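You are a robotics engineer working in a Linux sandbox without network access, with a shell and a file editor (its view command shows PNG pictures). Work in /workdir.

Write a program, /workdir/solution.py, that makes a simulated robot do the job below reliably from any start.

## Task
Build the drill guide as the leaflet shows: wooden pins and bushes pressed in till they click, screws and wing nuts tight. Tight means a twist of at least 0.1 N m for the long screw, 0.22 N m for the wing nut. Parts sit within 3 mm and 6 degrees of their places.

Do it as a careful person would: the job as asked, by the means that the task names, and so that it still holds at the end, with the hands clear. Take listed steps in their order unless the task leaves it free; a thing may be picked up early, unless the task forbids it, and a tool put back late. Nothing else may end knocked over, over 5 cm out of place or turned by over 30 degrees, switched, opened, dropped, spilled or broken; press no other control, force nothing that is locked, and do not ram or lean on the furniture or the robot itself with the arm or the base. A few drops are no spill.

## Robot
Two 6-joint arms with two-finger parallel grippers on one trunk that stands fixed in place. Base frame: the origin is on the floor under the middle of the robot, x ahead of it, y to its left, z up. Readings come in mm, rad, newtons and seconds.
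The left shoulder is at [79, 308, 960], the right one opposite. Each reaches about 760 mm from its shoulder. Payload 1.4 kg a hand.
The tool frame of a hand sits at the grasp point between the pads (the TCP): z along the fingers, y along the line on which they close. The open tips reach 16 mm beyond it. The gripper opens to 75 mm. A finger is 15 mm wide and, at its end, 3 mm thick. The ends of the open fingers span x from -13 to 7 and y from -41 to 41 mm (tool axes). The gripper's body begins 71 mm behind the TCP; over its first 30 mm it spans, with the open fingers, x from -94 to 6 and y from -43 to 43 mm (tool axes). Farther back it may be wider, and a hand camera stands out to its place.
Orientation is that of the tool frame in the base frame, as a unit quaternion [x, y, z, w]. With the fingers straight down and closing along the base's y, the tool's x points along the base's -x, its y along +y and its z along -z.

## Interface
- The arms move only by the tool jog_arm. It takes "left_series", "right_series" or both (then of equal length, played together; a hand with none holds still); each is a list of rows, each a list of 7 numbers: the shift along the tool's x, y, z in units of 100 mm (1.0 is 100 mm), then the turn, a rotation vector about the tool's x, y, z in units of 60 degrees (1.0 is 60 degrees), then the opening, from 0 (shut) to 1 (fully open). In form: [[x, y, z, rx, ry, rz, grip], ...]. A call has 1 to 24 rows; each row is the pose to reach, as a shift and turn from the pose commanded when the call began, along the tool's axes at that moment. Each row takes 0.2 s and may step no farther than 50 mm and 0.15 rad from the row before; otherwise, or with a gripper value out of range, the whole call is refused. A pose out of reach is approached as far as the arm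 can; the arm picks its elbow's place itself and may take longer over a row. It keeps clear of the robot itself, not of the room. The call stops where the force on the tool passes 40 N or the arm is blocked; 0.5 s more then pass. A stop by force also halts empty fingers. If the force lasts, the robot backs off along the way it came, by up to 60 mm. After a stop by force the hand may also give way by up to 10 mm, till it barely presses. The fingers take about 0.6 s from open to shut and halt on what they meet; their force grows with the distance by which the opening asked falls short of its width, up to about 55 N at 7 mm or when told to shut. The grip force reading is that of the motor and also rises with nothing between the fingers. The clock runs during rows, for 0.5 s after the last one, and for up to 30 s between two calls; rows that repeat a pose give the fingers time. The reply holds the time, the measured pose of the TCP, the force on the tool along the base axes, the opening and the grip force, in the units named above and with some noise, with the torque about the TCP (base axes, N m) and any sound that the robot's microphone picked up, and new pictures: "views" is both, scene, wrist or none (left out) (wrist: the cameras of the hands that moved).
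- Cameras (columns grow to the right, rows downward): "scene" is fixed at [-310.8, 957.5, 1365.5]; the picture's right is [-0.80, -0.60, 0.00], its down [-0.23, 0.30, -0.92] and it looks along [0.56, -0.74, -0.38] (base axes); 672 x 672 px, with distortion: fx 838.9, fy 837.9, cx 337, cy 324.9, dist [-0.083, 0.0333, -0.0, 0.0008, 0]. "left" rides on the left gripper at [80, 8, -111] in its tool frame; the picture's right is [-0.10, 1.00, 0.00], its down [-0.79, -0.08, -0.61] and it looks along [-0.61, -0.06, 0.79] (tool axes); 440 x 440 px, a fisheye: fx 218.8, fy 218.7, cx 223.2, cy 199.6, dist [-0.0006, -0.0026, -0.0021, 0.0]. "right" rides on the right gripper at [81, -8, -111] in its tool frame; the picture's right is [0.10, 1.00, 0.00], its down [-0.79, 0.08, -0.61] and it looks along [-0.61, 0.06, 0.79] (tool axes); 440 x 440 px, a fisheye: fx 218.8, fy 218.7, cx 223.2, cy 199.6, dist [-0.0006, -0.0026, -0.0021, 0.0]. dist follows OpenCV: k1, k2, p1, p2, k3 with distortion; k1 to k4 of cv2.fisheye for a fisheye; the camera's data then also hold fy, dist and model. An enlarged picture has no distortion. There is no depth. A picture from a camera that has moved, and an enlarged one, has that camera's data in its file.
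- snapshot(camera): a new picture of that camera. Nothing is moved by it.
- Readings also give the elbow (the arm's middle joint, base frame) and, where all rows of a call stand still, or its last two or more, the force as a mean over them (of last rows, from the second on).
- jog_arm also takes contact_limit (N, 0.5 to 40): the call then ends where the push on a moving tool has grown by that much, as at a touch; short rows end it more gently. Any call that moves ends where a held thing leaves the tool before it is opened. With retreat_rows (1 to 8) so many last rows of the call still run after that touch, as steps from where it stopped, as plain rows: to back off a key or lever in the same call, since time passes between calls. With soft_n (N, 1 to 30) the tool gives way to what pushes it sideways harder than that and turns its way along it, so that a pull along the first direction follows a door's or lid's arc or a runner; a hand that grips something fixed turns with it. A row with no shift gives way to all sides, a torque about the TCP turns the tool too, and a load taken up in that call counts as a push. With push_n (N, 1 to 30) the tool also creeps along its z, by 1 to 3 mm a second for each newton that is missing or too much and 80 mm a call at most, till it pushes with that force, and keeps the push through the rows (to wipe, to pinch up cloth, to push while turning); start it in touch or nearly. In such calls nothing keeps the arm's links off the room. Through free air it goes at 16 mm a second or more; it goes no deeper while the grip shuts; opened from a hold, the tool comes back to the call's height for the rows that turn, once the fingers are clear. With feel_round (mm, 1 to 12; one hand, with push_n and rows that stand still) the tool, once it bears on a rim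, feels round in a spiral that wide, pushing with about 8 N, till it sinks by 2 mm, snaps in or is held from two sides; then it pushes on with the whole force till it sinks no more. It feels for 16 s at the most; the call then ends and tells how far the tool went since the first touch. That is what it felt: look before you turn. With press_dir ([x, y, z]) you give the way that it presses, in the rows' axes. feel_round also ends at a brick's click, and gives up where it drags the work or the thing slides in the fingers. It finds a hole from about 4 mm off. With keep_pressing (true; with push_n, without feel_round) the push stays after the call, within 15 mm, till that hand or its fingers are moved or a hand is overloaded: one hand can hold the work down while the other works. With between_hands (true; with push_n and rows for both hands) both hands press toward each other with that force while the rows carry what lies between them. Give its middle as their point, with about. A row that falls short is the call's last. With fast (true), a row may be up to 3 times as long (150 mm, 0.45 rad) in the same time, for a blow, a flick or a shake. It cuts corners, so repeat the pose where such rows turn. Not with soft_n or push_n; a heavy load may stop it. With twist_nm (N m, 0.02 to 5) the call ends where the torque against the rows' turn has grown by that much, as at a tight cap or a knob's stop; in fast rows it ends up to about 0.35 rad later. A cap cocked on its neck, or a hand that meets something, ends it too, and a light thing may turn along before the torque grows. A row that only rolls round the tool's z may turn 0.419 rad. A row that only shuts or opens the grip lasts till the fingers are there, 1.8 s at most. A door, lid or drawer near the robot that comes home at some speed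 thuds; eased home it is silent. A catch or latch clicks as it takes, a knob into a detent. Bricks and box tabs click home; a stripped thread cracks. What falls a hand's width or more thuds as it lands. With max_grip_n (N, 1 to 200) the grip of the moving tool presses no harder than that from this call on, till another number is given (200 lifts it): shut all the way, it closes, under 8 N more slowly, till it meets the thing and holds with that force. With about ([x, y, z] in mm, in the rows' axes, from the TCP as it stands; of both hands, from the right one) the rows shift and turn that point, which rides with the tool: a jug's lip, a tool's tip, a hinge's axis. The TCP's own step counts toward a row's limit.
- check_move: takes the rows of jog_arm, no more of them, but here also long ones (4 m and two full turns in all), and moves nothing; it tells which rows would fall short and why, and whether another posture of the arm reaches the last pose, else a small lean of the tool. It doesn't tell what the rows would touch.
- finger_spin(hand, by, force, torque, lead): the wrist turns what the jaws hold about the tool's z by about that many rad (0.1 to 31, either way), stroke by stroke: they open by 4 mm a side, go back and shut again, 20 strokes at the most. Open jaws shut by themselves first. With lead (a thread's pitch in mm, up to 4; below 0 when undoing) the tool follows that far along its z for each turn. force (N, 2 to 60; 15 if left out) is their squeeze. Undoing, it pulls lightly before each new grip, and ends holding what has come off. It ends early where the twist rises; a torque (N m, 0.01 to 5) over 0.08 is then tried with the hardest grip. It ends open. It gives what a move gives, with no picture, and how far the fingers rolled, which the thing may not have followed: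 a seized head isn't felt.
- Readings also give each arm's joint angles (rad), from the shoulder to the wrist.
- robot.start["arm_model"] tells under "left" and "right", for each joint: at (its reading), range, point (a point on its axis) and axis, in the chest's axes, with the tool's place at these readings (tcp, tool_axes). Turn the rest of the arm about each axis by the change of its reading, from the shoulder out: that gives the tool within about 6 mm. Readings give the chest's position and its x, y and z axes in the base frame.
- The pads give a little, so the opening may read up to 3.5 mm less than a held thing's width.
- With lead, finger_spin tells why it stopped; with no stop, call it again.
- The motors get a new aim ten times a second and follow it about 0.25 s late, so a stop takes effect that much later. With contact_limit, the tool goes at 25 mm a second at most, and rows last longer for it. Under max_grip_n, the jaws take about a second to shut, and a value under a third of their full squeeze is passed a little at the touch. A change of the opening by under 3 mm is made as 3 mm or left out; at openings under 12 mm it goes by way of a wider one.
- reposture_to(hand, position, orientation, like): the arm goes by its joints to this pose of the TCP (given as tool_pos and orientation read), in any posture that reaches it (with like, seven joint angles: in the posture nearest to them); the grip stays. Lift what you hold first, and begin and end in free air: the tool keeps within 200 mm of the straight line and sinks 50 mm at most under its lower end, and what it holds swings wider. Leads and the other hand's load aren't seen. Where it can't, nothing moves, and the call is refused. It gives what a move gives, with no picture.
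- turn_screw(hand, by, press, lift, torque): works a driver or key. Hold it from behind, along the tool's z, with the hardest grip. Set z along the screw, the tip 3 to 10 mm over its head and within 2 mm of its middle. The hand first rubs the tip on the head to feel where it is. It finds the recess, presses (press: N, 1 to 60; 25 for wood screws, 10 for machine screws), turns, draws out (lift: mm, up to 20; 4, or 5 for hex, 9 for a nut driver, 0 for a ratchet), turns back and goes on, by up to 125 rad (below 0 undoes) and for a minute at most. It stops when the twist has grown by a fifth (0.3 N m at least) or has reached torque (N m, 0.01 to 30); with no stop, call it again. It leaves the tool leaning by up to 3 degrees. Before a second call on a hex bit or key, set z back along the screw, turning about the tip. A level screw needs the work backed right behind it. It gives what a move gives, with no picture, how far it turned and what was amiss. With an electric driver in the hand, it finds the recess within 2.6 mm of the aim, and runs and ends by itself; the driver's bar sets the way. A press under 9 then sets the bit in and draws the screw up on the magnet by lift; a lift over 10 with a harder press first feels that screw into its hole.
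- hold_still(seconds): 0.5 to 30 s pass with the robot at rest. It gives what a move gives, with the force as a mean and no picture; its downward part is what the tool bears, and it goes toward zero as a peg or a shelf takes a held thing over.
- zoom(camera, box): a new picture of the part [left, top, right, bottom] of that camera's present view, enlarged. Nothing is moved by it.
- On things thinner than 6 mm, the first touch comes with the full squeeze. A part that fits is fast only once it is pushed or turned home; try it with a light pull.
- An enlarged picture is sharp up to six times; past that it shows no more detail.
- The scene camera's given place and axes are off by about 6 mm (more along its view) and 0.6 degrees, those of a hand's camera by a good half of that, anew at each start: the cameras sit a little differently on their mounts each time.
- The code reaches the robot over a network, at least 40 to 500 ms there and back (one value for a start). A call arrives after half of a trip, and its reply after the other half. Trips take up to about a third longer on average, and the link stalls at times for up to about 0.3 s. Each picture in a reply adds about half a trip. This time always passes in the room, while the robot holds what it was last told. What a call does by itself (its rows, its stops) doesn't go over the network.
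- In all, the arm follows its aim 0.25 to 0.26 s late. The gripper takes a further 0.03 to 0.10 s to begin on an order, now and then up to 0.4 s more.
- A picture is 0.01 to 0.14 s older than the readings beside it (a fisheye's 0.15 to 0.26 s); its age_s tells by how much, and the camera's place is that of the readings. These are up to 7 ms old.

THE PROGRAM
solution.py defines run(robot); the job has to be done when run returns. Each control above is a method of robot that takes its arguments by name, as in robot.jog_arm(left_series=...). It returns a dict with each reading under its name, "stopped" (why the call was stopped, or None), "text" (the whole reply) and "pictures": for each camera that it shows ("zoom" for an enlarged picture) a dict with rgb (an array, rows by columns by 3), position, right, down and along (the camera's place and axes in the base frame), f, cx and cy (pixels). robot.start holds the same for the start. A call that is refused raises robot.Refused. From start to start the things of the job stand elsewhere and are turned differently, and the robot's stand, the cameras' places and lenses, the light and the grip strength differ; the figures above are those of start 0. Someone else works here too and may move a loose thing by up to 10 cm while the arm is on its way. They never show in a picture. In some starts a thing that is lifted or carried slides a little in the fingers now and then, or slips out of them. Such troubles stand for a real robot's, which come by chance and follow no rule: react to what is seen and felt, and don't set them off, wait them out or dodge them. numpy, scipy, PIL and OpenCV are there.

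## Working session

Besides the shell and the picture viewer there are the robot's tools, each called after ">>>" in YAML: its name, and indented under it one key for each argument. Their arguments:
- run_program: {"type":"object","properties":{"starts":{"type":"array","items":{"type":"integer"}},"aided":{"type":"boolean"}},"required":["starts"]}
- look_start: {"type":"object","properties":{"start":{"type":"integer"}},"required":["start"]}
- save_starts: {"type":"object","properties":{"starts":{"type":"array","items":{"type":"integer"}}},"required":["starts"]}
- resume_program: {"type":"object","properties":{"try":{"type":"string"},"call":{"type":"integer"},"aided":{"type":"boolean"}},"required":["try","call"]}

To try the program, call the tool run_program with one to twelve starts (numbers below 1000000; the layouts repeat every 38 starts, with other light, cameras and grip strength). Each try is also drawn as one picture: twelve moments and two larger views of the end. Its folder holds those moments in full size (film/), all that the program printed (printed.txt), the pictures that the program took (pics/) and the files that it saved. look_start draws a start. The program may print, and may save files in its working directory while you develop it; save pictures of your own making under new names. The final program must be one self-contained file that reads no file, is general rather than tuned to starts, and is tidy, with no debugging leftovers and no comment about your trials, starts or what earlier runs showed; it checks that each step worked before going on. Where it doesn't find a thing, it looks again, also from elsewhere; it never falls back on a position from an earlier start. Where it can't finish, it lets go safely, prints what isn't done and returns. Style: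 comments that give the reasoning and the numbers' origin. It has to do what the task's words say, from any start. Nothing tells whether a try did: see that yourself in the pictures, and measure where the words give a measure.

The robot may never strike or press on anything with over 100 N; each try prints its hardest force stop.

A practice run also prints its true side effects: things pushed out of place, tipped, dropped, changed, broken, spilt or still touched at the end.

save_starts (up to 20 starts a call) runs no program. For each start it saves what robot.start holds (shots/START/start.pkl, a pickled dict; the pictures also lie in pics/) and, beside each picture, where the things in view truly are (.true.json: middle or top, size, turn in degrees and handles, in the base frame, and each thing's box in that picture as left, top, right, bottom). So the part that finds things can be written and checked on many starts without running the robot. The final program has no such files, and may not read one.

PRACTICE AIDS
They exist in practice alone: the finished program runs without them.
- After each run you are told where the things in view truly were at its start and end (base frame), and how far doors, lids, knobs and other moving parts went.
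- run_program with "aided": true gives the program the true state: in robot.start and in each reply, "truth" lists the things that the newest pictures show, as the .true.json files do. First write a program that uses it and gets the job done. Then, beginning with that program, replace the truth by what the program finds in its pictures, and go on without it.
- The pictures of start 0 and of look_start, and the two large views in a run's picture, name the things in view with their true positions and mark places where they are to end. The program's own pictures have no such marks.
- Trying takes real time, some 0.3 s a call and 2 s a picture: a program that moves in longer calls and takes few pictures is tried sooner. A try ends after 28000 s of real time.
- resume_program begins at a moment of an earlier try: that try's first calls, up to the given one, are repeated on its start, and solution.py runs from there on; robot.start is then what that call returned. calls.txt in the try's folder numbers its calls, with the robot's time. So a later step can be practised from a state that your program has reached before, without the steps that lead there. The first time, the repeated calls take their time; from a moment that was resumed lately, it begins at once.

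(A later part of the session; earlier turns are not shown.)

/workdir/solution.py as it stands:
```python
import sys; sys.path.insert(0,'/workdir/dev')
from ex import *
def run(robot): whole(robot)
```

>>> run_program:
  starts: [0,2,4,5,14,17]

```text
start 0: the program ran to its end; ended at 4412 s after 2615 calls; force stops 0; side effects: none; picture: runs/072_start0/film.png
truly, at the start (base frame, mm): guide fence middle [455.0, -112.0, 752.0], turned -90.0 degrees; bush plate middle [385.0, -112.0, 748.0], turned -90.0 degrees; stop block middle [357.0, -311.0, 752.0], turned -12.0 degrees; wide washer middle [475.0, -362.0, 753.0], turned -90.0 degrees; stop block middle [573.0, -484.0, 752.0], turned -83.0 degrees; wide washer middle [475.0, -422.0, 753.0], turned -90.0 degrees; index pin middle [348.0, 77.0, 762.0], turned 179.0 degrees; blue drill bush middle [454.0, 331.0, 752.0], turned -91.0 degrees; red drill bush middle [500.0, 321.0, 752.0], turned 64.0 degrees; blue drill bush middle [352.0, 36.0, 752.0], turned -68.0 degrees; red drill bush middle [598.0, 149.0, 752.0], turned 95.0 degrees; blue drill bush middle [599.0, 211.0, 752.0], turned -165.0 degrees; red drill bush middle [368.0, 247.0, 752.0], turned -107.0 degrees; blue drill bush middle [341.0, 180.0, 752.0], turned -114.0 degrees; locating pin middle [525.0, 288.0, 764.0], turned -90.0 degrees; long screw middle [329.0, 219.0, 744.0], turned 108.0 degrees
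truly, at the end (base frame, mm): guide fence middle [506.0, -115.0, 773.0], turned -91.0 degrees; bush plate middle [496.0, -114.0, 789.0], turned -90.0 degrees; stop block middle [467.0, 41.0, 773.0], turned -91.0 degrees; wide washer middle [467.0, 41.0, 784.0], turned -91.0 degrees; stop block middle [465.0, -270.0, 773.0], turned -91.0 degrees; wide washer middle [465.0, -269.0, 784.0], turned -84.0 degrees; index pin middle [507.0, -114.0, 804.0], turned -162.0 degrees; blue drill bush middle [482.0, -210.0, 795.0], turned -43.0 degrees; red drill bush middle [483.0, -178.0, 795.0], turned 21.0 degrees; blue drill bush middle [483.0, -146.0, 795.0], turned -82.0 degrees; red drill bush middle [484.0, -50.0, 795.0], turned 67.0 degrees; blue drill bush middle [483.0, -82.0, 795.0], turned 165.0 degrees; red drill bush middle [483.0, -114.0, 795.0], turned -12.0 degrees; blue drill bush middle [484.0, -18.0, 795.0], turned -91.0 degrees; long screw middle [506.0, -34.0, 778.0], turned -118.0 degrees; wing nut middle [465.0, -269.0, 795.0], turned -162.0 degrees
[472] TROUBLE the screw has slipped out of the fingers
[496] TROUBLE the screw is not where it was seen
[514] TROUBLE the screw is not where it was seen
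[679] TROUBLE the screw does not go in
[1416] TROUBLE the red bush does not go in
[2065] TROUBLE the stop block does not go in
[2218] TROUBLE the washer is not home
[2615] SAY The drill guide is built.
[2615] END t=4412 cpu=235

start 2: the program ran to its end; ended at 3280 s after 2247 calls; force stops 0; side effects: jig plate on the floor; picture: runs/072_start2/film.png
truly, at the start (base frame, mm): guide fence middle [555.0, -162.0, 752.0], turned -90.0 degrees; bush plate middle [485.0, -162.0, 748.0], turned -90.0 degrees; stop block middle [541.0, -546.0, 752.0], turned -94.0 degrees; wide washer middle [575.0, -412.0, 753.0], turned -90.0 degrees; stop block middle [523.0, -387.0, 752.0], turned -165.0 degrees; wide washer middle [575.0, -472.0, 753.0], turned -90.0 degrees; index pin middle [452.0, 80.0, 762.0], turned -33.0 degrees; blue drill bush middle [583.0, 125.0, 753.0], turned 86.0 degrees; red drill bush middle [518.0, 22.0, 752.0], turned 177.0 degrees; blue drill bush middle [539.0, 60.0, 752.0], turned 95.0 degrees; red drill bush middle [430.0, 234.0, 752.0], turned 130.0 degrees; blue drill bush middle [661.0, 329.0, 738.0], turned -72.0 degrees; red drill bush middle [430.0, -13.0, 752.0], turned 45.0 degrees; blue drill bush middle [449.0, 37.0, 752.0], turned -139.0 degrees; locating pin middle [625.0, 238.0, 764.0], turned -90.0 degrees; long screw middle [469.0, 255.0, 746.0], turned 15.0 degrees
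truly, at the end (base frame, mm): guide fence middle [480.0, -43.0, 763.0], turned -161.0 degrees; bush plate middle [230.0, -497.0, 6.0], turned 174.0 degrees; stop block middle [542.0, -546.0, 752.0], turned -94.0 degrees; wide washer middle [576.0, -412.0, 753.0], turned -90.0 degrees; stop block middle [494.0, -447.0, 752.0], turned -89.0 degrees; wide washer middle [576.0, -472.0, 753.0], turned -90.0 degrees; index pin middle [453.0, 80.0, 762.0], turned -33.0 degrees; blue drill bush middle [584.0, 125.0, 752.0], turned 86.0 degrees; red drill bush middle [486.0, 45.0, 752.0], turned -102.0 degrees; blue drill bush middle [540.0, 60.0, 752.0], turned 95.0 degrees; red drill bush middle [431.0, 234.0, 752.0], turned 130.0 degrees; blue drill bush middle [661.0, 329.0, 738.0], turned -72.0 degrees; red drill bush middle [543.0, -452.0, 752.0], turned 12.0 degrees; blue drill bush middle [450.0, 37.0, 752.0], turned -139.0 degrees; locating pin middle [693.0, 149.0, 764.0], turned 115.0 degrees; long screw middle [471.0, 255.0, 746.0], turned 15.0 degrees
[269] TROUBLE the board is not where it was seen
[281] TROUBLE the board is not where it was seen
[293] TROUBLE the board is not where it was seen
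[318] TROUBLE the board is not where it was seen
[330] TROUBLE the board is not where it was seen
[342] TROUBLE the board is not where it was seen
[354] TROUBLE the board is not where it was seen
[366] TROUBLE the board is not where it was seen
[378] TROUBLE the board is not where it was seen
[439] TROUBLE the plate is not where it was seen
[522] TROUBLE the plate is nowhere to be seen
[649] TROUBLE the pin is not in its seat
[661] TROUBLE the pin is not where it was seen
[712] TROUBLE the pin could not be taken
[972] TROUBLE the pin could not be taken
[1254] TROUBLE the pin could not be taken
[1499] TROUBLE the pin could not be taken
[1714] TROUBLE the pin could not be taken
[1987] TROUBLE the pin could not be taken
[2245] TROUBLE the pin could not be taken
[2247] SAY Not done: pin, pin, fence, plate, screw, screw, blue bush, red bush, blue bush, red bush, blue bush, red bush, blue bush, stop block, stop block, washer, washer, wing nut, wing nut, index pin.
[2247] END t=3280 cpu=358

start 4: the program ran to its end; ended at 3790 s after 2604 calls; force stops 0; side effects: none; picture: runs/072_start4/film.png
truly, at the start (base frame, mm): guide fence middle [355.0, -62.0, 752.0], turned -90.0 degrees; bush plate middle [290.0, -39.0, 748.0], turned 87.0 degrees; stop block middle [307.0, -391.0, 752.0], turned -55.0 degrees; wide washer middle [375.0, -312.0, 753.0], turned -90.0 degrees; stop block middle [407.0, -480.0, 752.0], turned 116.0 degrees; wide washer middle [375.0, -372.0, 753.0], turned -90.0 degrees; index pin middle [368.0, 383.0, 762.0], turned 88.0 degrees; blue drill bush middle [440.0, 383.0, 752.0], turned -49.0 degrees; red drill bush middle [464.0, 157.0, 752.0], turned 36.0 degrees; blue drill bush middle [258.0, 126.0, 752.0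], turned -31.0 degrees; red drill bush middle [487.0, 235.0, 752.0], turned -156.0 degrees; blue drill bush middle [253.0, 183.0, 752.0], turned 10.0 degrees; red drill bush middle [297.0, 375.0, 752.0], turned 128.0 degrees; blue drill bush middle [261.0, 261.0, 752.0], turned -64.0 degrees; locating pin middle [425.0, 338.0, 764.0], turned -90.0 degrees; long screw middle [306.0, 101.0, 746.0], turned -28.0 degrees
truly, at the end (base frame, mm): guide fence middle [507.0, -86.0, 773.0], turned -90.0 degrees; bush plate middle [497.0, -86.0, 789.0], turned -90.0 degrees; stop block middle [466.0, -376.0, 752.0], turned 0.0 degrees; wide washer middle [375.0, -312.0, 753.0], turned -90.0 degrees; stop block middle [467.0, -240.0, 773.0], turned 86.0 degrees; wide washer middle [375.0, -372.0, 753.0], turned -90.0 degrees; index pin middle [368.0, 383.0, 762.0], turned 88.0 degrees; blue drill bush middle [485.0, -182.0, 795.0], turned -26.0 degrees; red drill bush middle [484.0, -22.0, 795.0], turned -59.0 degrees; blue drill bush middle [484.0, 10.0, 795.0], turned 39.0 degrees; red drill bush middle [484.0, -86.0, 795.0], turned -145.0 degrees; blue drill bush middle [484.0, -54.0, 795.0], turned 20.0 degrees; red drill bush middle [485.0, -150.0, 795.0], turned 143.0 degrees; blue drill bush middle [485.0, -118.0, 795.0], turned -32.0 degrees; long screw middle [507.0, -166.0, 778.0], turned 70.0 degrees; wing nut middle [481.0, -464.0, 750.0], turned -46.0 degrees
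[389] TROUBLE the screw does not go in
[535] TROUBLE the screw does not go in
[645] TROUBLE the screw is not home
[887] TROUBLE the screw is not home
[1370] TROUBLE the blue bush is not where it was seen
[1723] TROUBLE the stop block does not go in
[1874] TROUBLE the stop block does not go in
[1885] TROUBLE the stop block is not where it was seen
[1926] TROUBLE the stop block does not sit in the fingers as it was taken
[2078] TROUBLE the stop block does not go in
[2133] TROUBLE the stop block does not sit in the fingers as it was taken
[2270] TROUBLE the stop block does not go in
[2407] TROUBLE the stop block does not go in
[2443] TROUBLE the stop block does not sit in the fingers as it was taken
[2594] TROUBLE the stop block does not go in
[2604] SAY Not done: stop block, washer, washer, wing nut, wing nut, index pin.
[2604] END t=3790 cpu=228

start 5: the program ran to its end; ended at 2897 s after 1660 calls; force stops 0; side effects: jig fence on the floor; picture: runs/072_start5/film.png
truly, at the start (base frame, mm): guide fence middle [455.0, -12.0, 752.0], turned -90.0 degrees; bush plate middle [362.0, -96.0, 748.0], turned -88.0 degrees; stop block middle [367.0, -295.0, 752.0], turned 148.0 degrees; wide washer middle [475.0, -262.0, 753.0], turned -90.0 degrees; stop block middle [410.0, -371.0, 752.0], turned 136.0 degrees; wide washer middle [475.0, -322.0, 753.0], turned -90.0 degrees; index pin middle [383.0, 57.0, 762.0], turned 120.0 degrees; blue drill bush middle [433.0, 383.0, 753.0], turned -90.0 degrees; red drill bush middle [559.0, 265.0, 752.0], turned -53.0 degrees; blue drill bush middle [391.0, 124.0, 752.0], turned 58.0 degrees; red drill bush middle [341.0, 250.0, 752.0], turned -69.0 degrees; blue drill bush middle [343.0, 382.0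, 752.0], turned -141.0 degrees; red drill bush middle [443.0, 474.0, 740.0], turned -59.0 degrees; blue drill bush middle [333.0, 160.0, 752.0], turned -135.0 degrees; locating pin middle [525.0, 388.0, 764.0], turned -90.0 degrees; long screw middle [589.0, 357.0, 746.0], turned 101.0 degrees
truly, at the end (base frame, mm): guide fence middle [369.0, -46.0, 10.0], turned -125.0 degrees; bush plate middle [413.0, -20.0, 769.0], turned -90.0 degrees; stop block middle [367.0, -295.0, 752.0], turned 148.0 degrees; wide washer middle [475.0, -262.0, 753.0], turned -90.0 degrees; stop block middle [410.0, -371.0, 752.0], turned 136.0 degrees; wide washer middle [475.0, -322.0, 753.0], turned -90.0 degrees; index pin middle [514.0, -402.0, 750.0], turned 95.0 degrees; blue drill bush middle [430.0, 381.0, 751.0], turned -90.0 degrees; red drill bush middle [559.0, 265.0, 752.0], turned -53.0 degrees; blue drill bush middle [463.0, 222.0, 752.0], turned 104.0 degrees; red drill bush middle [341.0, 250.0, 752.0], turned -69.0 degrees; blue drill bush middle [343.0, 382.0, 752.0], turned -141.0 degrees; red drill bush middle [443.0, 474.0, 740.0], turned -59.0 degrees; blue drill bush middle [561.0, -326.0, 752.0], turned 131.0 degrees; locating pin middle [499.0, -68.0, 773.0], turned -75.0 degrees; long screw middle [588.0, 356.0, 746.0], turned 101.0 degrees
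[501] TROUBLE the fence could not be taken
[652] TROUBLE the fence could not be taken
[759] TROUBLE the fence is not where it was seen
[897] TROUBLE the fence could not be taken
[1023] TROUBLE the fence could not be taken
[1169] TROUBLE the fence could not be taken
[1216] TROUBLE the fence is not where it was seen
[1360] TROUBLE the fence could not be taken
[1508] TROUBLE the fence could not be taken
[1659] TROUBLE the fence could not be taken
[1660] SAY Not done: fence, plate, screw, screw, blue bush, red bush, blue bush, red bush, blue bush, red bush, blue bush, stop block, stop block, washer, washer, wing nut, wing nut, index pin.
[1660] END t=2897 cpu=115

start 14: the program ran to its end; ended at 4690 s after 2701 calls; force stops 1, the hardest at 40 N; side effects: none; picture: runs/072_start14/film.png
truly, at the start (base frame, mm): guide fence middle [505.0, -112.0, 752.0], turned -90.0 degrees; bush plate middle [435.0, -112.0, 748.0], turned -90.0 degrees; stop block middle [631.0, -414.0, 752.0], turned 116.0 degrees; wide washer middle [525.0, -362.0, 753.0], turned -90.0 degrees; stop block middle [417.0, -286.0, 752.0], turned -83.0 degrees; wide washer middle [525.0, -422.0, 753.0], turned -90.0 degrees; index pin middle [617.0, 325.0, 762.0], turned 160.0 degrees; blue drill bush middle [633.0, 232.0, 752.0], turned 67.0 degrees; red drill bush middle [418.0, 148.0, 752.0], turned -56.0 degrees; blue drill bush middle [397.0, 191.0, 752.0], turned -81.0 degrees; red drill bush middle [465.0, 98.0, 752.0], turned 79.0 degrees; blue drill bush middle [557.0, 374.0, 740.0], turned -34.0 degrees; red drill bush middle [416.0, 59.0, 752.0], turned 12.0 degrees; blue drill bush middle [414.0, 234.0, 752.0], turned -4.0 degrees; locating pin middle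 [575.0, 288.0, 764.0], turned -90.0 degrees; long screw middle [385.0, 25.0, 746.0], turned -167.0 degrees
truly, at the end (base frame, mm): guide fence middle [502.0, -114.0, 773.0], turned -90.0 degrees; bush plate middle [492.0, -114.0, 789.0], turned -91.0 degrees; stop block middle [462.0, 41.0, 773.0], turned 89.0 degrees; wide washer middle [463.0, 41.0, 784.0], turned -160.0 degrees; stop block middle [460.0, -268.0, 773.0], turned -90.0 degrees; wide washer middle [531.0, -418.0, 752.0], turned -64.0 degrees; index pin middle [617.0, 325.0, 762.0], turned 160.0 degrees; blue drill bush middle [479.0, -146.0, 795.0], turned -63.0 degrees; red drill bush middle [480.0, -50.0, 795.0], turned -99.0 degrees; blue drill bush middle [480.0, -18.0, 795.0], turned -113.0 degrees; red drill bush middle [479.0, -114.0, 795.0], turned -14.0 degrees; blue drill bush middle [478.0, -210.0, 795.0], turned -74.0 degrees; red drill bush middle [478.0, -178.0, 795.0], turned 71.0 degrees; blue drill bush middle [479.0, -82.0, 795.0], turned -105.0 degrees; locating pin middle [501.0, -162.0, 773.0], turned -167.0 degrees; long screw middle [502.0, -34.0, 778.0], turned -114.0 degrees
[1399] TROUBLE the blue bush is not where it was seen
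[1649] TROUBLE the blue bush has slipped out of the fingers
[1985] TROUBLE the washer is not where it was seen
[2075] TROUBLE the washer is nowhere to be seen
[2150] TROUBLE no washer is to be seen
[2226] TROUBLE no washer is to be seen
[2308] TROUBLE no washer is to be seen
[2383] TROUBLE no washer is to be seen
[2464] TROUBLE no washer is to be seen
[2541] TROUBLE no washer is to be seen
[2623] TROUBLE no washer is to be seen
[2699] TROUBLE no washer is to be seen
[2701] SAY Not done: washer, wing nut, wing nut, index pin.
[2701] END t=4690 cpu=275

start 17: the program ran to its end; ended at 2510 s after 1271 calls; force stops 1, the hardest at 42 N; side effects: jig tools power was pushed out of place; picture: runs/072_start17/film.png
truly, at the start (base frame, mm): guide fence middle [405.0, -62.0, 752.0], turned -90.0 degrees; bush plate middle [335.0, -62.0, 748.0], turned -90.0 degrees; stop block middle [333.0, -276.0, 752.0], turned 18.0 degrees; wide washer middle [425.0, -312.0, 753.0], turned -90.0 degrees; stop block middle [331.0, -472.0, 752.0], turned -6.0 degrees; wide washer middle [425.0, -372.0, 753.0], turned -90.0 degrees; index pin middle [375.0, 308.0, 759.0], turned 18.0 degrees; blue drill bush middle [533.0, 176.0, 752.0], turned 79.0 degrees; red drill bush middle [357.0, 180.0, 752.0], turned 21.0 degrees; blue drill bush middle [375.0, 375.0, 752.0], turned 151.0 degrees; red drill bush middle [284.0, 202.0, 752.0], turned -23.0 degrees; blue drill bush middle [308.0, 319.0, 752.0], turned 53.0 degrees; red drill bush middle [439.0, 358.0, 752.0], turned -96.0 degrees; blue drill bush middle [323.0, 427.0, 740.0], turned -83.0 degrees; locating pin middle [475.0, 338.0, 764.0], turned -90.0 degrees; long screw middle [286.0, 272.0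, 746.0], turned 14.0 degrees
truly, at the end (base frame, mm): guide fence middle [545.0, -63.0, 773.0], turned -90.0 degrees; bush plate middle [402.0, -84.0, 748.0], turned -94.0 degrees; stop block middle [333.0, -276.0, 752.0], turned 18.0 degrees; wide washer middle [425.0, -312.0, 753.0], turned -90.0 degrees; stop block middle [331.0, -472.0, 752.0], turned -6.0 degrees; wide washer middle [425.0, -372.0, 753.0], turned -90.0 degrees; index pin middle [375.0, 308.0, 759.0], turned 16.0 degrees; blue drill bush middle [533.0, 176.0, 752.0], turned 79.0 degrees; red drill bush middle [357.0, 180.0, 752.0], turned 21.0 degrees; blue drill bush middle [375.0, 375.0, 752.0], turned 151.0 degrees; red drill bush middle [284.0, 202.0, 752.0], turned -23.0 degrees; blue drill bush middle [308.0, 319.0, 752.0], turned 53.0 degrees; red drill bush middle [439.0, 358.0, 752.0], turned -96.0 degrees; blue drill bush middle [323.0, 427.0, 740.0], turned -83.0 degrees; locating pin middle [544.0, -111.0, 773.0], turned -75.0 degrees; long screw middle [287.0, 272.0, 746.0], turned 13.0 degrees
[257] TROUBLE the pin is not home
[280] TROUBLE the pin is not home
[338] TROUBLE the plate is not where it was seen
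[428] TROUBLE the plate is nowhere to be seen
[500] TROUBLE no plate is to be seen
[573] TROUBLE no plate is to be seen
[646] TROUBLE no plate is to be seen
[719] TROUBLE the plate is not where it was seen
[835] TROUBLE the plate could not be taken
[915] TROUBLE the plate is not where it was seen
[1127] TROUBLE the plate could not be taken
[1270] TROUBLE the plate could not be taken
[1271] SAY Not done: plate, screw, screw, blue bush, red bush, blue bush, red bush, blue bush, red bush, blue bush, stop block, stop block, washer, washer, wing nut, wing nut, index pin.
[1271] END t=2510 cpu=134
```

```bash
cd /workdir; du -sh runs/072_start0; df -h /workdir | tail -1; cat > dev/notes.sh <<'EOF'
#!/bin/bash
# notes.sh RUN FROM TO [exclude-regex]: the notes between two call numbers
grep NOTE /workdir/runs/$1/log.txt | sed 's/  NOTE //; s/np.float64//g; s/  */ /g; s/\[ /[/g; s/ \]/]/g' | awk -v a=$2 -v b=$3 '{n=substr($1,2)+0; if(n>=a&&n<=b)print}' | grep -Ev "^\[[0-9]+\] (${4:-lower|push }|stock)" | cut -c1-${W:-170}
EOF
chmod +x dev/notes.sh; cat dev/show.py; dev/notes.sh 072_start2 0 300
```

```text
146M	runs/072_start0
/dev/vda        252G  4.2G   77G   6% /
import sys,cv2,numpy as np
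run=sys.argv[1]; cols=int(sys.argv[2]); ks=[int(a) for a in sys.argv[3:]]
ims=[cv2.imread(f'/workdir/runs/{run}/n{k:03d}.jpg') for k in ks]
M=np.zeros((440*((len(ims)+cols-1)//cols),440*cols,3),np.uint8)
for k,i in enumerate(ims): M[k//cols*440:k//cols*440+440,k%cols*440:k%cols*440+440]=i
cv2.imwrite('/tmp/m.png',M)
[88] calibrated 0.58 [-94.5 50.4 -3.8] [-94.3 51.7 -6.]
[90] look stop block 0.82 [-4.6 -3.6 0.] 0.00 #0
[100] grip 35.20 36 [-0. 0.2 -0.] [-0.3 -0.2 0.]
[103] in hand stop block 0.85 [-0.1 0.2 -2.2] [0.1 1.8 0.1] #1
[111] look stop block 0.83 [-1.1 -0. -0.2] 0.00 #2
[115] look red bush 0.82 [-0.6 -1.9 -0.] 0.00 #3
[127] grip 16.40 18 [-1.1 -0.3 -0.3] [-0. 0.7 -0.2]
[130] in hand red bush 0.76 [3.8 1.8 -1.7] [0.2 -2.2 0.1] #4
[141] look red bush 0.80 [-2.9 -1.4 0.] 0.00 #5
[146] look red bush 0.81 [1.3 4.6 0.] 0.02 #6
[156] grip 16.40 18 [-0.1 0.1 -0.6] [-0.8 -0.5 0.]
[159] in hand red bush 0.80 [2.1 1.4 -3.] [-0.6 -1.1 -0.] #7
[169] look red bush 0.79 [-3.9 -3.2 -0.] 0.00 #8
[172] look wing nut 0.82 [1.8 -0. 0.] 90.10 #9
[180] grip 9.10 11.50 [0.1 0.5 0.4] [0.3 -0.6 -0.1]
[184] in hand wing nut 0.86 [-0.8 0.9 -0.5] [-0.7 1.8 -0.9] #10
[197] look wing nut 0.78 [-6.3 2.7 0.1] 89.42 #11
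[199] look board 0.37 [-4. -8. -0.8] 0.00 #12
[204] pulled [-17.9 -4.3 0.] [-0.1 -0.5 -2.8] 7.10 [2.6, 1.7, -2.3]
[208] look board 0.58 [4.1 0.6 -0.4] 0.00 #13
[210] look board 0.79 [-2.5 -0.1 -0.1] 0.00 #14
[215] pulled [-18.1 -3.8 0.] [0. 1.8 -0.3] 7.00 [0.5, 1.9, -2.6]
[219] look board 0.75 [-1. -0.4 -0.7] 0.00 #15
[221] look plate 0.78 [-0.8 2.8 0.] 0.00 #16
[232] grip 49.60 50 [-0. -0.6 0.1] [0.2 0.1 0.1]
[235] in hand plate 0.83 [0.2 -1.7 0.8] [-1.4 -0.1 0.2] #17
[245] look plate 0.79 [-0.6 1.2 0.4] 0.27 #18
[247] look fence 0.65 [0.3 1.9 -0.2] 0.00 #19
[254] grip 29.50 30 [-0.3 -0.7 0.6] [0.1 0.4 0.3]
[257] in hand fence 0.69 [0. -0.5 -0.5] [1.2 -0.2 -0.1] #20
[267] look fence 0.67 [0.3 0.4 -0.] 0.45 #21
[269] look board 0.17 [3.7 7.7 -0.1] 0.00 #22
[269] TROUBLE the board is not where it was seen
[279] look board 0.67 [0.7 2.6 0.6] 0.00 #23
[281] look board 0.32 [-3.8 -3.4 -0.3] 0.00 #24
[281] TROUBLE the board is not where it was seen
[291] look board 0.62 [1.1 2.1 0.5] 0.00 #25
[293] look board 0.31 [-3.4 -3.7 -0.3] 0.00 #26
[293] TROUBLE the board is not where it was seen
```

View /workdir/runs/072_start0/film.png

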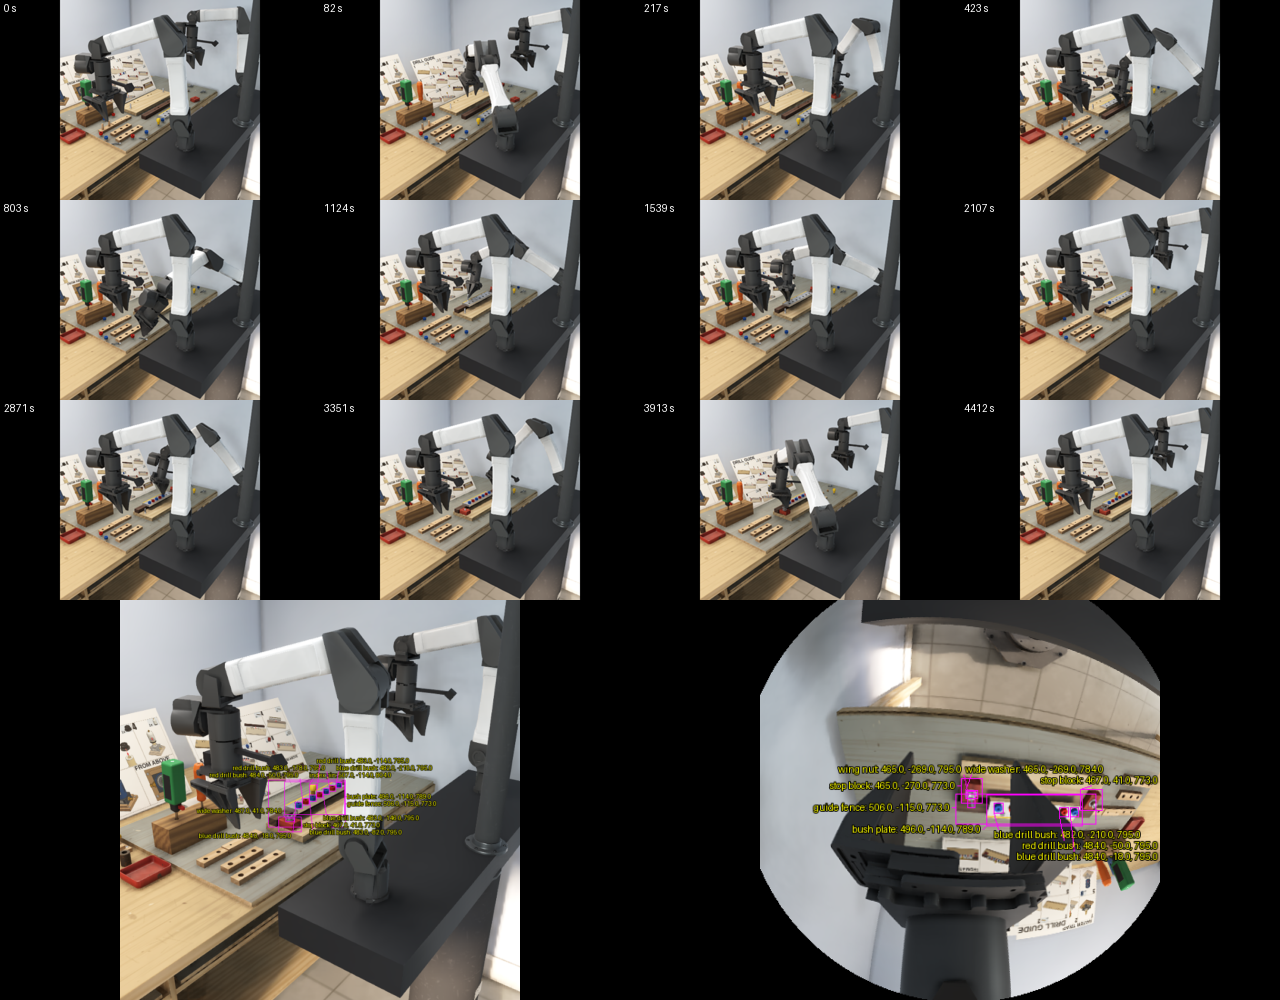

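```bash
cd /workdir && for s in 0 2 4 5 14 17; do d=runs/072_start$s; echo $s $(stat -c %y $d/solution.py | cut -c12-19) first $(ls -tr $d/n*.jpg | head -1 | xargs stat -c %y | cut -c12-19) last $(stat -c %y $d/log.txt | cut -c12-19) pics $(grep -cE "^[0-9]+ (snapshot|zoom)" $d/log.txt) zooms $(grep -cE "^[0-9]+ zoom" $d/log.txt) calls $(grep -cE "^[0-9]+ " $d/log.txt); done; ls -l --time-style=+%T runs/072_start0/s*.pk | awk '{print $6,$7}' | sort | sed 's#runs/072_start0/##' | tr '\n' ' '; grep DONE runs/072_start0/log.txt | sed 's/  NOTE //' | tr '\n' ';'; ps aux --sort=-%cpu | head -5 | cut -c1-200
```

```text
0 02:50:50 first 02:56:14 last 04:45:33 pics 362 zooms 270 calls 2615
2 02:51:01 first 02:56:18 last 03:56:21 pics 330 zooms 178 calls 2247
4 02:50:49 first 02:56:10 last 04:51:30 pics 367 zooms 280 calls 2604
5 02:51:00 first 02:56:18 last 03:27:01 pics 204 zooms 30 calls 1660
14 02:50:50 first 02:56:10 last 04:30:49 pics 575 zooms 206 calls 2701
17 02:50:50 first 02:56:20 last 03:25:26 pics 327 zooms 32 calls 1271
02:55:59 s-1.pk 03:05:20 s0.pk 03:08:18 s1.pk 03:09:09 s2.pk 03:10:11 s3.pk 03:35:00 s4.pk 03:50:22 s5.pk 03:52:02 s6.pk 03:54:02 s7.pk 03:56:57 s8.pk 04:04:53 s9.pk 04:06:22 s10.pk 04:09:30 s11.pk 04:12:48 s12.pk 04:13:55 s13.pk 04:18:50 s14.pk 04:20:29 s15.pk 04:22:25 s16.pk 04:33:39 s17.pk 04:44:33 s18.pk 04:45:30 s19.pk [326] DONE 0 pin t=608 cpu=86;[389] DONE 1 pin t=708 cpu=90;[419] DONE 2 fence t=752 cpu=91;[449] DONE 3 plate t=792 cpu=91;[817] DONE 4 screw t=1548 cpu=155;[1030] DONE 5 screw t=2003 cpu=167;[1090] DONE 6 blue bush t=2098 cpu=169;[1160] DONE 7 red bush t=2202 cpu=172;[1279] DONE 8 blue bush t=2382 cpu=177;[1593] DONE 9 red bush t=2816 cpu=188;[1644] DONE 10 blue bush t=2883 cpu=190;[1768] DONE 11 red bush t=3068 cpu=195;[1906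] DONE 12 blue bush t=3255 cpu=199;[1942] DONE 13 stop block t=3302 cpu=200;[2117] DONE 14 stop block t=3516 cpu=205;[2163] DONE 15 washer t=3581 cpu=209;[2220] DONE 16 washer t=3659 cpu=215;[2401] DONE 17 wing nut t=4008 cpu=224;[2576] DONE 18 wing nut t=4352 cpu=233;[2613] DONE 19 index pin t=4405 cpu=235;USER       PID %CPU %MEM    VSZ   RSS TTY      STAT START   TIME COMMAND
root      9526  0.3  0.0      0     0 ?        I    Jan01   1:02 [kdamond.0]
root         1  0.2  0.3  67796 14920 ?        S<Ll Jan01   3:30 /process_api --firecracker-init --addr 0.0.0.0:2024 --max-ws-buffer-size 32768 --block-local-connections --log-vsock-port 5002 --contro
root     12056  0.0  0.0      0     0 ?        I    03:57   0:01 [kworker/1:2-cgroup_pidlist_destroy]
```

```bash
cd /workdir && python dev/show.py 072_start2 4 12 13 22 24 && dev/notes.sh 072_start2 378 720 | grep -v "look board" | head -60
```

```text
[378] TROUBLE the board is not where it was seen
[394] HEARD thud, thud
[395] pulled [-83.3 -15.5 -0.] [0.4 2. -1.2] 7.10 [2.5, 1.9, -2.1]
[407] pulled [-58.6 -10.3 0.] [1.5 1.7 1.1] 7.00 [4.4, 0.4, 0.8]
[419] pulled [-22. -3.7 -0.] [-1.6 0.6 -2.2] 7.20 [1.8, 3.0, -2.8]
[432] pulled [-8.6 -1.5 -0.] [2.8 -0.1 -0.7] 7.00 [5.8, 0.8, -2.2]
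[439] look plate 0.13 [10.2 -5.1 -0.] 0.27 #50
[439] TROUBLE the plate is not where it was seen
[449] look plate 0.28 [-0.4 -8.8 0.] 0.27 #51
[522] look plate 0.28 [-2.5 -10.1 0.1] 0.27 #52
[522] TROUBLE the plate is nowhere to be seen
[522] plan pin [525. 246. 764.] 0 [(29.7, 'l', 57, True), (56.5, 'l', 45, False)]
[526] look pin 0.53 [1.9 -1.2 0.] 0.00 #53
[533] grip 9.00 10 [-0.9 -1.3 0.3] [0.2 1.6 0.4]
[538] in hand pin 0.94 [-1.9 2. 1.2] [0.1 0.4 0.2] #54
[538] work pin 0.73 [3.1 1.6 0.] 0.24 #55
[553] felt 0.30 2.60
[555] in hand pin 0.87 [0.1 -0.2 -0.] [-0.1 0.1 0.3] #56
[555] work pin 0.70 [11.5 -6.9 0.] 0.31 #57
[562] hop [1.3 0.2 11.4] -12.34
[564] in hand pin 0.91 [0.6 -0.7 0.] [-0. -0.3 -0.] #58
[564] work pin 0.65 [11.8 -9.1 0.] 0.35 #59
[576] hop [1.3 1.1 19.6] -20.50
[578] in hand pin 0.88 [-0.7 0.6 -0.] [-0.1 0.8 0.1] #60
[578] work pin 0.67 [-7.3 6. 0.] 0.08 #61
[587] hop [-0.2 -0.6 17.] -17.64
[589] in hand pin 0.91 [-0.2 0.2 0.] [-0.1 -0. 0.2] #62
[589] work pin 0.65 [1.5 -3.1 0.] 0.18 #63
[596] hop [1.1 -1.4 19.3] -20.15
[598] in hand pin 0.89 [0.1 -0.1 0.] [-0. -0. -0.1] #64
[598] work pin 0.68 [-4.7 4.1 0.] 0.50 #65
[604] hop [-0.1 0.9 8.9] -9.54
[606] in hand pin 0.75 [-0.1 0.2 -0.] [0.1 0.5 -0.1] #66
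[606] work pin 0.12 [7.7 -9.7 0.] 0.33 #67
[614] hop [11.9 -8.8 40.3] -41.19
[617] in hand pin 0.90 [-0.6 0.8 0.1] [0.1 0.6 0.4] #68
[617] work pin 0.39 [6.3 -4.8 0.] -0.04 #69
[627] felt -11.63 2.30
[629] in hand pin 0.45 [-0.6 0.1 -0.5] [0. 0.5 -0.3] #70
[629] work pin 0.51 [9.3 -6.1 0.] -1.02 #71
[636] hop [-0.3 0. -11.5] 11.50
[637] pushed [-0.3 0. -11.5] 11.50 #72
[640] work pin 0.45 [14.5 -5.1 0.] -0.55 #73
[640] high pin 0.23 [-0.2 -0.2 3.2] #74
[645] work pin 0.16 [-3.6 -7.2 0.] -0.51 #75
[645] high pin 0.10 [0. -0.1 12.6] #76
[647] work pin 0.06 [11.4 0.4 0.] -1.04 #77
[647] high pin 0.05 [-0. -0.1 11.9] #78
[649] work pin 0.39 [5.3 -0.8 0.] 0.28 #79
[649] high pin 0.01 [-0. 0. 9.7] #80
[649] TROUBLE the pin is not in its seat
[659] look pin 0.46 [-5. -1.9 0.3] 88.40 #81
[659] plan pin [547.2 -294. 769.1] 92 []
[659] plan pin [547.2 -294. 769.1] 92 [(29.7, 'r', -33, True), (14.8, 'r', 54, False)]
[661] look pin 0.30 [-4.4 -6.1 -0.3] 89.44 #82
[661] TROUBLE the pin is not where it was seen
[671] look pin 0.56 [7.8 -4.7 -1.7] 90.99 #83
[671] plan pin [438.4 -32.4 747.3] 91 []
[671] plan pin [438.4 -32.4 747.3] 91 []
[673] look pin 0.34 [-0.1 -9.8 2.7] 99.26 #84
```

View /tmp/m.png

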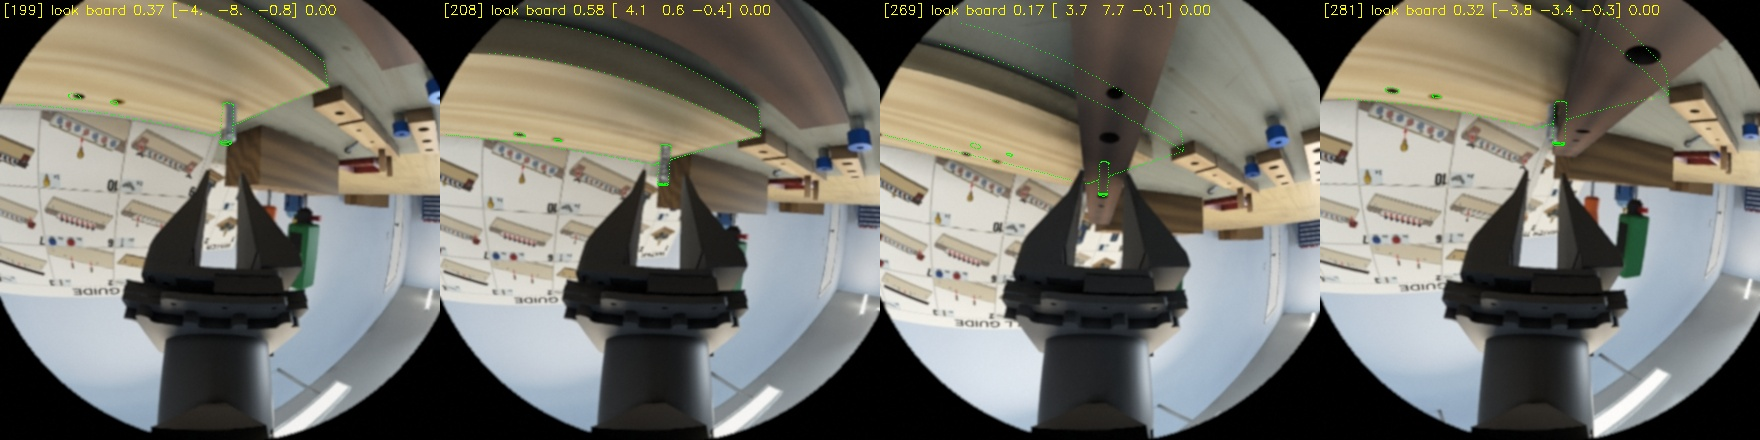

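```bash
cd /workdir && cat > dev/calls.sh <<'EOF'
#!/bin/bash
# calls.sh RUN FROM TO
grep -v NOTE /workdir/runs/$1/log.txt | awk -v a=$2 -v b=$3 '$1>=a&&$1<=b' | sed "s/jog_arm //; s/ {} / /; s/ T=\[[^]]*\]//; s/, / /g; s/{}//; s/-0.0/0/g; s/\.0\b//g" | cut -c1-${W:-150}
EOF
chmod +x dev/calls.sh; dev/calls.sh 072_start2 262 270; dev/notes.sh 072_start5 255 520 | head -50
```

```text
262 r n=2 [0.6 0.6 2.9 -0.1 0 0 0] -> t=457.2 p=[498.9 -201.8 767.4] F=[-1.7 -0.3 2.1] w=29.5/55.3 {"right joints allow a turn about the tool's z of":
263 r n=2 [2.1 5 4.3 -1 0.2 0.3 0] -> t=458.2 p=[498.7 -201.7 766.9] F=[-0.4 0.3 3.1] w=29.5/55.7 {"right joints allow a turn about the tool's z of": 
264 r n=3 [-1.8 -3.6 -8.3 0.7 0.5 -0.2 0] -> t=459.4 p=[499 -201.4 767.9] F=[0.6 1.2 0.7] w=29.5/55.4 {"right joints allow a turn about the tool's z o
265 r n=3 [0 0 0 0 0 0 40] -> t=460.6 p=[498.5 -201.1 767.4] F=[2.1 0.6 0] w=39.5/0 {"right joints allow a turn about the tool's z of": [3.491 -0.524]
266 r n=7 [-5.1 -1.2 -17.6 0 -0.1 0 40] -> t=462.6 p=[496.4 -201.9 781] F=[-0.1 0 -1.5] w=39.5/0 {"right joints allow a turn about the tool's z of": [
267 snapshot r
268 r n=24 [-197.6 -162 13.6 30.9 -29 54.1 22] -> t=468.2 p=[635.5 -13.5 814.9] F=[-6.1 -4.2 -0.1] w=29.2/56.1 {"right joints allow a turn about the t
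269 snapshot r
270 r n=12 [58.9 -119.6 -126.9 10.3 28.8 13.2 75] -> t=471.5 p=[592 -172.7 868.9] F=[-0.8 0.3 -1.6] w=74.9/0.1 {"right joints allow a turn about the t
[259] look board 0.66 [-1. 1.8 -0.8] 0.00 #21
[265] pulled [-95.8 -20. -0.] [0.8 1.4 -3.8] 6.90 [2.3, 2.1, -3.5]
[269] look board 0.67 [0.3 1.3 -0.] 0.00 #22
[273] look board 0.71 [-1. -1.1 0.6] 0.00 #23
[279] pulled [-50.9 -1.4 0.] [3.7 7.1 0.8] 6.90 [3.4, 3.5, 2.4]
[284] look board 0.72 [-0.3 1. 0.8] 0.00 #24
[288] look board 0.85 [-0.8 0.9 -0.3] 0.00 #25
[293] pulled [-5.7 -10.4 -0.] [2.4 5.8 -0.2] 6.90 [2.6, 5.2, -2.6]
[297] look board 0.84 [1. 0.8 0.1] 0.00 #26
[300] look board 0.72 [-1.5 -0.3 0.4] 0.00 #27
[306] pulled [-5.4 -8.9 -0.] [2.7 6.2 -0.8] 7.10 [2.3, 3.6, -0.6]
[311] look board 0.72 [0.3 1.6 1.] 0.00 #28
[311] plan pin [525. 246. 764.] 0 [(0.0, 'l', 15, True)]
[313] look pin 0.55 [0.4 0.6 0.] 0.00 #29
[320] grip 8.60 10 [-0.2 0.2 1.8] [0. -0.1 0.]
[324] in hand pin 0.90 [-1.2 0.1 0.8] [0. 0.3 -0.] #30
[324] work pin 0.75 [0.9 -0.1 0.] -0.22 #31
[330] felt -0.49 2.50
[332] in hand pin 0.82 [0.1 -0. 0.] [0.1 0. 0.2] #32
[332] work pin 0.97 [2.1 2.1 0.] 0.04 #33
[338] hop [1.9 -0.2 -0.6] -0.25
[340] in hand pin 0.82 [-0.1 -0.1 0.] [-0.1 0.2 0.1] #34
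[340] work pin 0.93 [-0.9 -0.7 0.] -0.04 #35
[345] hop [0.8 -1.5 -0.7] 0.03
[347] in hand pin 0.85 [0. 0.1 0.] [0.1 0.1 0.1] #36
[347] work pin 0.96 [-0.3 -0.9 0.] -0.16 #37
[353] hop [-0. 0.4 -4.9] 4.26
[359] pushed [-1.3 1.3 -11.8] 8.11 #38
[363] work pin 0.67 [0.5 0.1 0.] -0.04 #39
[363] high pin 0.86 [0.1 -0. 4.5] #40
[365] work pin 0.81 [-0.8 0.9 0.] -0.11 #41
[365] high pin 0.89 [-0. -0.5 4.2] #42
[375] HEARD snap
[376] pressed #43
[379] work pin 0.64 [0.3 -1. 0.] -0.03 #44
[379] high pin 0.90 [0.3 -0.6 0.8] #45
[379] DONE 0 pin t=652 cpu=83
[379] plan pin [525. 288. 764.] 0 [(0.4, 'l', 27, True)]
[381] look pin 0.50 [0.4 -0.9 0.] 0.00 #46
[388] grip 8.60 10 [0.7 0.3 0.7] [-0.4 -0.5 0.7]
[393] in hand pin 0.93 [-0.5 0.5 0.7] [0. 0.1 -0.] #47
[393] work pin 0.80 [-1.4 0.7 0.] -0.08 #48
[400] felt -0.30 3.10
[402] in hand pin 0.91 [0. -0. 0.] [-0. 0.4 -0.1] #49
[402] work pin 0.96 [1.8 1.1 0.] 0.14 #50
[410] hop [0.1 -0.4 -4.3] 3.77
[415] HEARD snap
[416] pushed [-4.5 -0.4 -17.6] 14.02 #51
[420] work pin 0.94 [-0.4 -3.3 0.] -0.27 #52
[420] high pin 0.93 [0.1 0.2 0.4] #53
```

```bash
cd /workdir && dev/notes.sh 072_start5 88 255 | grep -E "grip|look fence|pulled|look index|in hand index|TROU" | tr '\n' ';' | cut -c1-1200; echo; dev/notes.sh 072_start5 424 520 | head -24; dev/calls.sh 072_start5 426 446
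```

```text
[99] grip 16.40 18 [0.5 0.5 0.6] [-0.6 0.4 0.7];[115] look index pin 0.57 [1.5 -0.3 -0.] 0.00 #3;[125] grip 18.50 20 [-1. 0.2 -1.6] [-0.4 0.1 0.6];[129] in hand index pin 0.60 [0.9 -0.5 -1.2] [-1.1 3.5 0.] #4;[138] look index pin 0.36 [14.8 -2.8 -1.2] 30.51 #5;[148] pulled [-16.5 -2.5 0.] [1.2 1.2 -3.3] 7.10 [1.4, 0.9, -1.4];[164] pulled [-16.3 -2.5 -0.] [2.4 0.8 -2.] 6.90 [4.6, 1.8, -2.4];[180] grip 49.60 50 [-0.6 -0.2 0.9] [-0. 0.1 -0.];[204] grip 16.40 18 [0.3 0.3 -0.2] [0.5 0.1 0.3];[222] look fence 0.88 [-0.6 -1.3 0.6] 0.00 #16;[229] grip 29.40 30 [-0.2 -0.5 -0.2] [-0.4 0.1 0.3];[242] look fence 0.93 [0.1 0.4 1.2] 0.24 #18;[250] pulled [-49.5 -7.2 0.] [1.2 7.7 -1.9] 6.90 [1.1, 4.1, -1.1];

[425] look fence 0.36 [8.1 4.2 -0.] 0.24 #54
[425] plan fence [338.5 -125.4 753.6] 0 [(0.1, 'r', 21, True)]
[427] look fence 0.37 [2. 9.7 -0.] 0.24 #55
[427] plan fence [340.5 -115.7 753.5] 0 [(0.1, 'r', 21, True)]
[429] look fence 0.38 [0.2 9.5 0.] 0.24 #56
[429] plan fence [340.7 -106.2 753.5] 0 [(0.1, 'r', 21, True)]
[431] look fence 0.38 [-0.2 7.6 -0.] 0.24 #57
[441] grip 23.90 30 [1.3 0.4 0.9] [0.2 -0.1 -0.1]
[443] plan fence [340.5 -98.5 753.5] 0 [(1.2, 'l', 27, True)]
[448] look fence 0.37 [1.1 -2.2 0.] 0.24 #58
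[453] grip 23.50 30 [-0.7 0.5 0.2] [1.5 -1.1 0.6]
[455] plan fence [341.6 -100.7 753.5] 0 [(1.6, 'l', 27, True)]
[457] look fence 0.36 [1.2 8.3 0.] 0.24 #59
[457] plan fence [342.9 -92.5 753.6] 0 [(1.6, 'l', 27, True)]
[459] look fence 0.36 [0.8 1.1 0.] 0.24 #60
[464] grip 23.50 30 [0.6 -0. -0.2] [-0. 0.3 0.]
[466] plan fence [343.6 -91.4 753.6] 0 [(0.4, 'r', 21, True)]
[471] look fence 0.37 [-1.9 9.6 -0.] 0.24 #61
[471] plan fence [341.7 -81.8 753.5] 0 [(0.4, 'r', 21, True)]
[473] look fence 0.37 [-0.7 6.8 -0.] 0.24 #62
[479] grip 23.90 30 [-0. -0.4 1.] [1.3 0.9 0.9]
[481] plan fence [341.1 -75. 753.5] 0 [(0.5, 'l', 27, True)]
[486] look fence 0.36 [0.1 -8.9 0.] 0.24 #63
[486] plan fence [341.1 -83.9 753.5] 0 [(0.5, 'l', 27, True)]
426 r n=3 [-4.4 -7.9 1.4 0.1 0 0.1 40] -> t=719.4 p=[337.7 -27.7 787.9] F=[-1.6 -1.3 0.5] w=39.9/0.1 {"right joints allow a turn about the tool's z of
427 snapshot r
428 r n=3 [-9.3 -1.5 3.2 0.1 0 0.1 40] -> t=720.9 p=[340.2 -17.6 788.8] F=[-0.2 -2.2 0.2] w=39.9/0.1 {"right joints allow a turn about the tool's z of
429 snapshot r
430 r n=3 [-9.1 0.3 3.1 0 0 -0.1 40] -> t=722.3 p=[339 -7.7 789.1] F=[-2.5 -1.3 0.9] w=39.9/0.1 {"right joints allow a turn about the tool's z of": [2
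431 snapshot r
432 r n=6 [-1.4 0.5 19.5 0 -0.1 0 40] -> t=724.2 p=[339 -1.5 773.5] F=[-0.4 -1.8 -0.1] w=39.9/0.1 {"right joints allow a turn about the tool's z of": 
433 r n=3 [-0.6 -0.3 0.2 0.1 -0.1 -0.1 40] -> t=725.4 p=[338.8 -1.4 772.6] F=[-0.8 -2.2 0.4] w=39.9/0 {"right joints allow a turn about the tool's z o
434 r n=3 [-0.5 -0.5 0.2 0.1 -0.1 -0.1 40] -> t=726.6 p=[339.9 -0.4 772.7] F=[-1.8 -2.7 0] w=39.9/0.1 {"right joints allow a turn about the tool's z o
435 r n=3 [0.3 0.4 -0.1 -0.1 0.1 0 40] -> t=727.8 p=[340.1 -0.5 772.6] F=[-0.7 -1.1 1.4] w=39.9/0 {"right joints allow a turn about the tool's z of": 
436 r n=3 [0.2 0.6 -0.1 -0.1 0.1 0 40] -> t=729 p=[340.1 -0.5 772.6] F=[-0.9 -0.7 0.9] w=39.9/0.1 {"right joints allow a turn about the tool's z of": 
437 r n=3 [0.2 0.6 -0.1 -0.1 0.1 0 40] -> t=730.1 p=[339.6 0 772.6] F=[0.7 -0.3 0.6] w=39.9/0.1 {"right joints allow a turn about the tool's z of": [2
438 r n=2 [1.5 0.1 2.6 0 0.1 0 40] -> t=731.1 p=[340.4 0.4 771.8] F=[0.7 -0.6 1] w=39.9/0.1 {"right joints allow a turn about the tool's z of": [2.793
439 r n=2 [1.8 0.6 2.5 -0.1 0.2 0.1 40] -> t=732.1 p=[337.8 -2.4 765.3] F=[3.5 3.1 -0.3] w=39.9/0 {"right joints allow a turn about the tool's z of": 
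440 r n=3 [-1.5 -1.3 0.5 0.3 -0.3 -0.2 40] -> t=733.3 p=[339 -1.5 765.6] F=[0.3 -0.3 -0.5] w=39.9/0 {"right joints allow a turn about the tool's z of"
441 r n=3 [0 0 0 0 0 0 24] -> t=734.7 p=[339.1 -1.7 765.6] F=[-0.1 -1.8 0.8] w=23.9/0.2 {"right joints allow a turn about the tool's z of": [2.793 -1.
442 r n=3 [0 0 0 0 0 0 40] -> t=736.1 p=[339.2 -1.7 765.6] F=[0.5 -1.4 0] w=39.9/0 {"right joints allow a turn about the tool's z of": [2.793 -1.222]}
443 r n=7 [-4.9 0 -19.1 -0.2 0.1 0.1 40] -> t=738.1 p=[336.9 -4.7 779.9] F=[-0.3 0.8 -0.5] w=39.9/0 {"right joints allow a turn about the tool's z of"
444 r n=24 [221.9 54.1 -286.9 16.7 17.9 88.6 40] -> t=743.6 p=[273.4 -304.9 979] F=[-3.9 -0.4 -2.9] w=39.9/0 {"right joints allow a turn about the too
445 r n=1 [0 0 0 0 0 0 40] -> t=744.4 p=[273.5 -305.5 978.8] F=[-0.7 0.3 -0.1] w=39.9/0 {"right joints allow a turn about the tool's z of": [2.094 -2.
446 l n=24 [-62.9 -383.9 156.9 21.3 -23.7 87.9 40] -> t=749.8 p=[340.1 0.9 816.2] F=[-5.3 3.6 0.7] w=39.7/0.1 {"left joints allow a turn about the too
```

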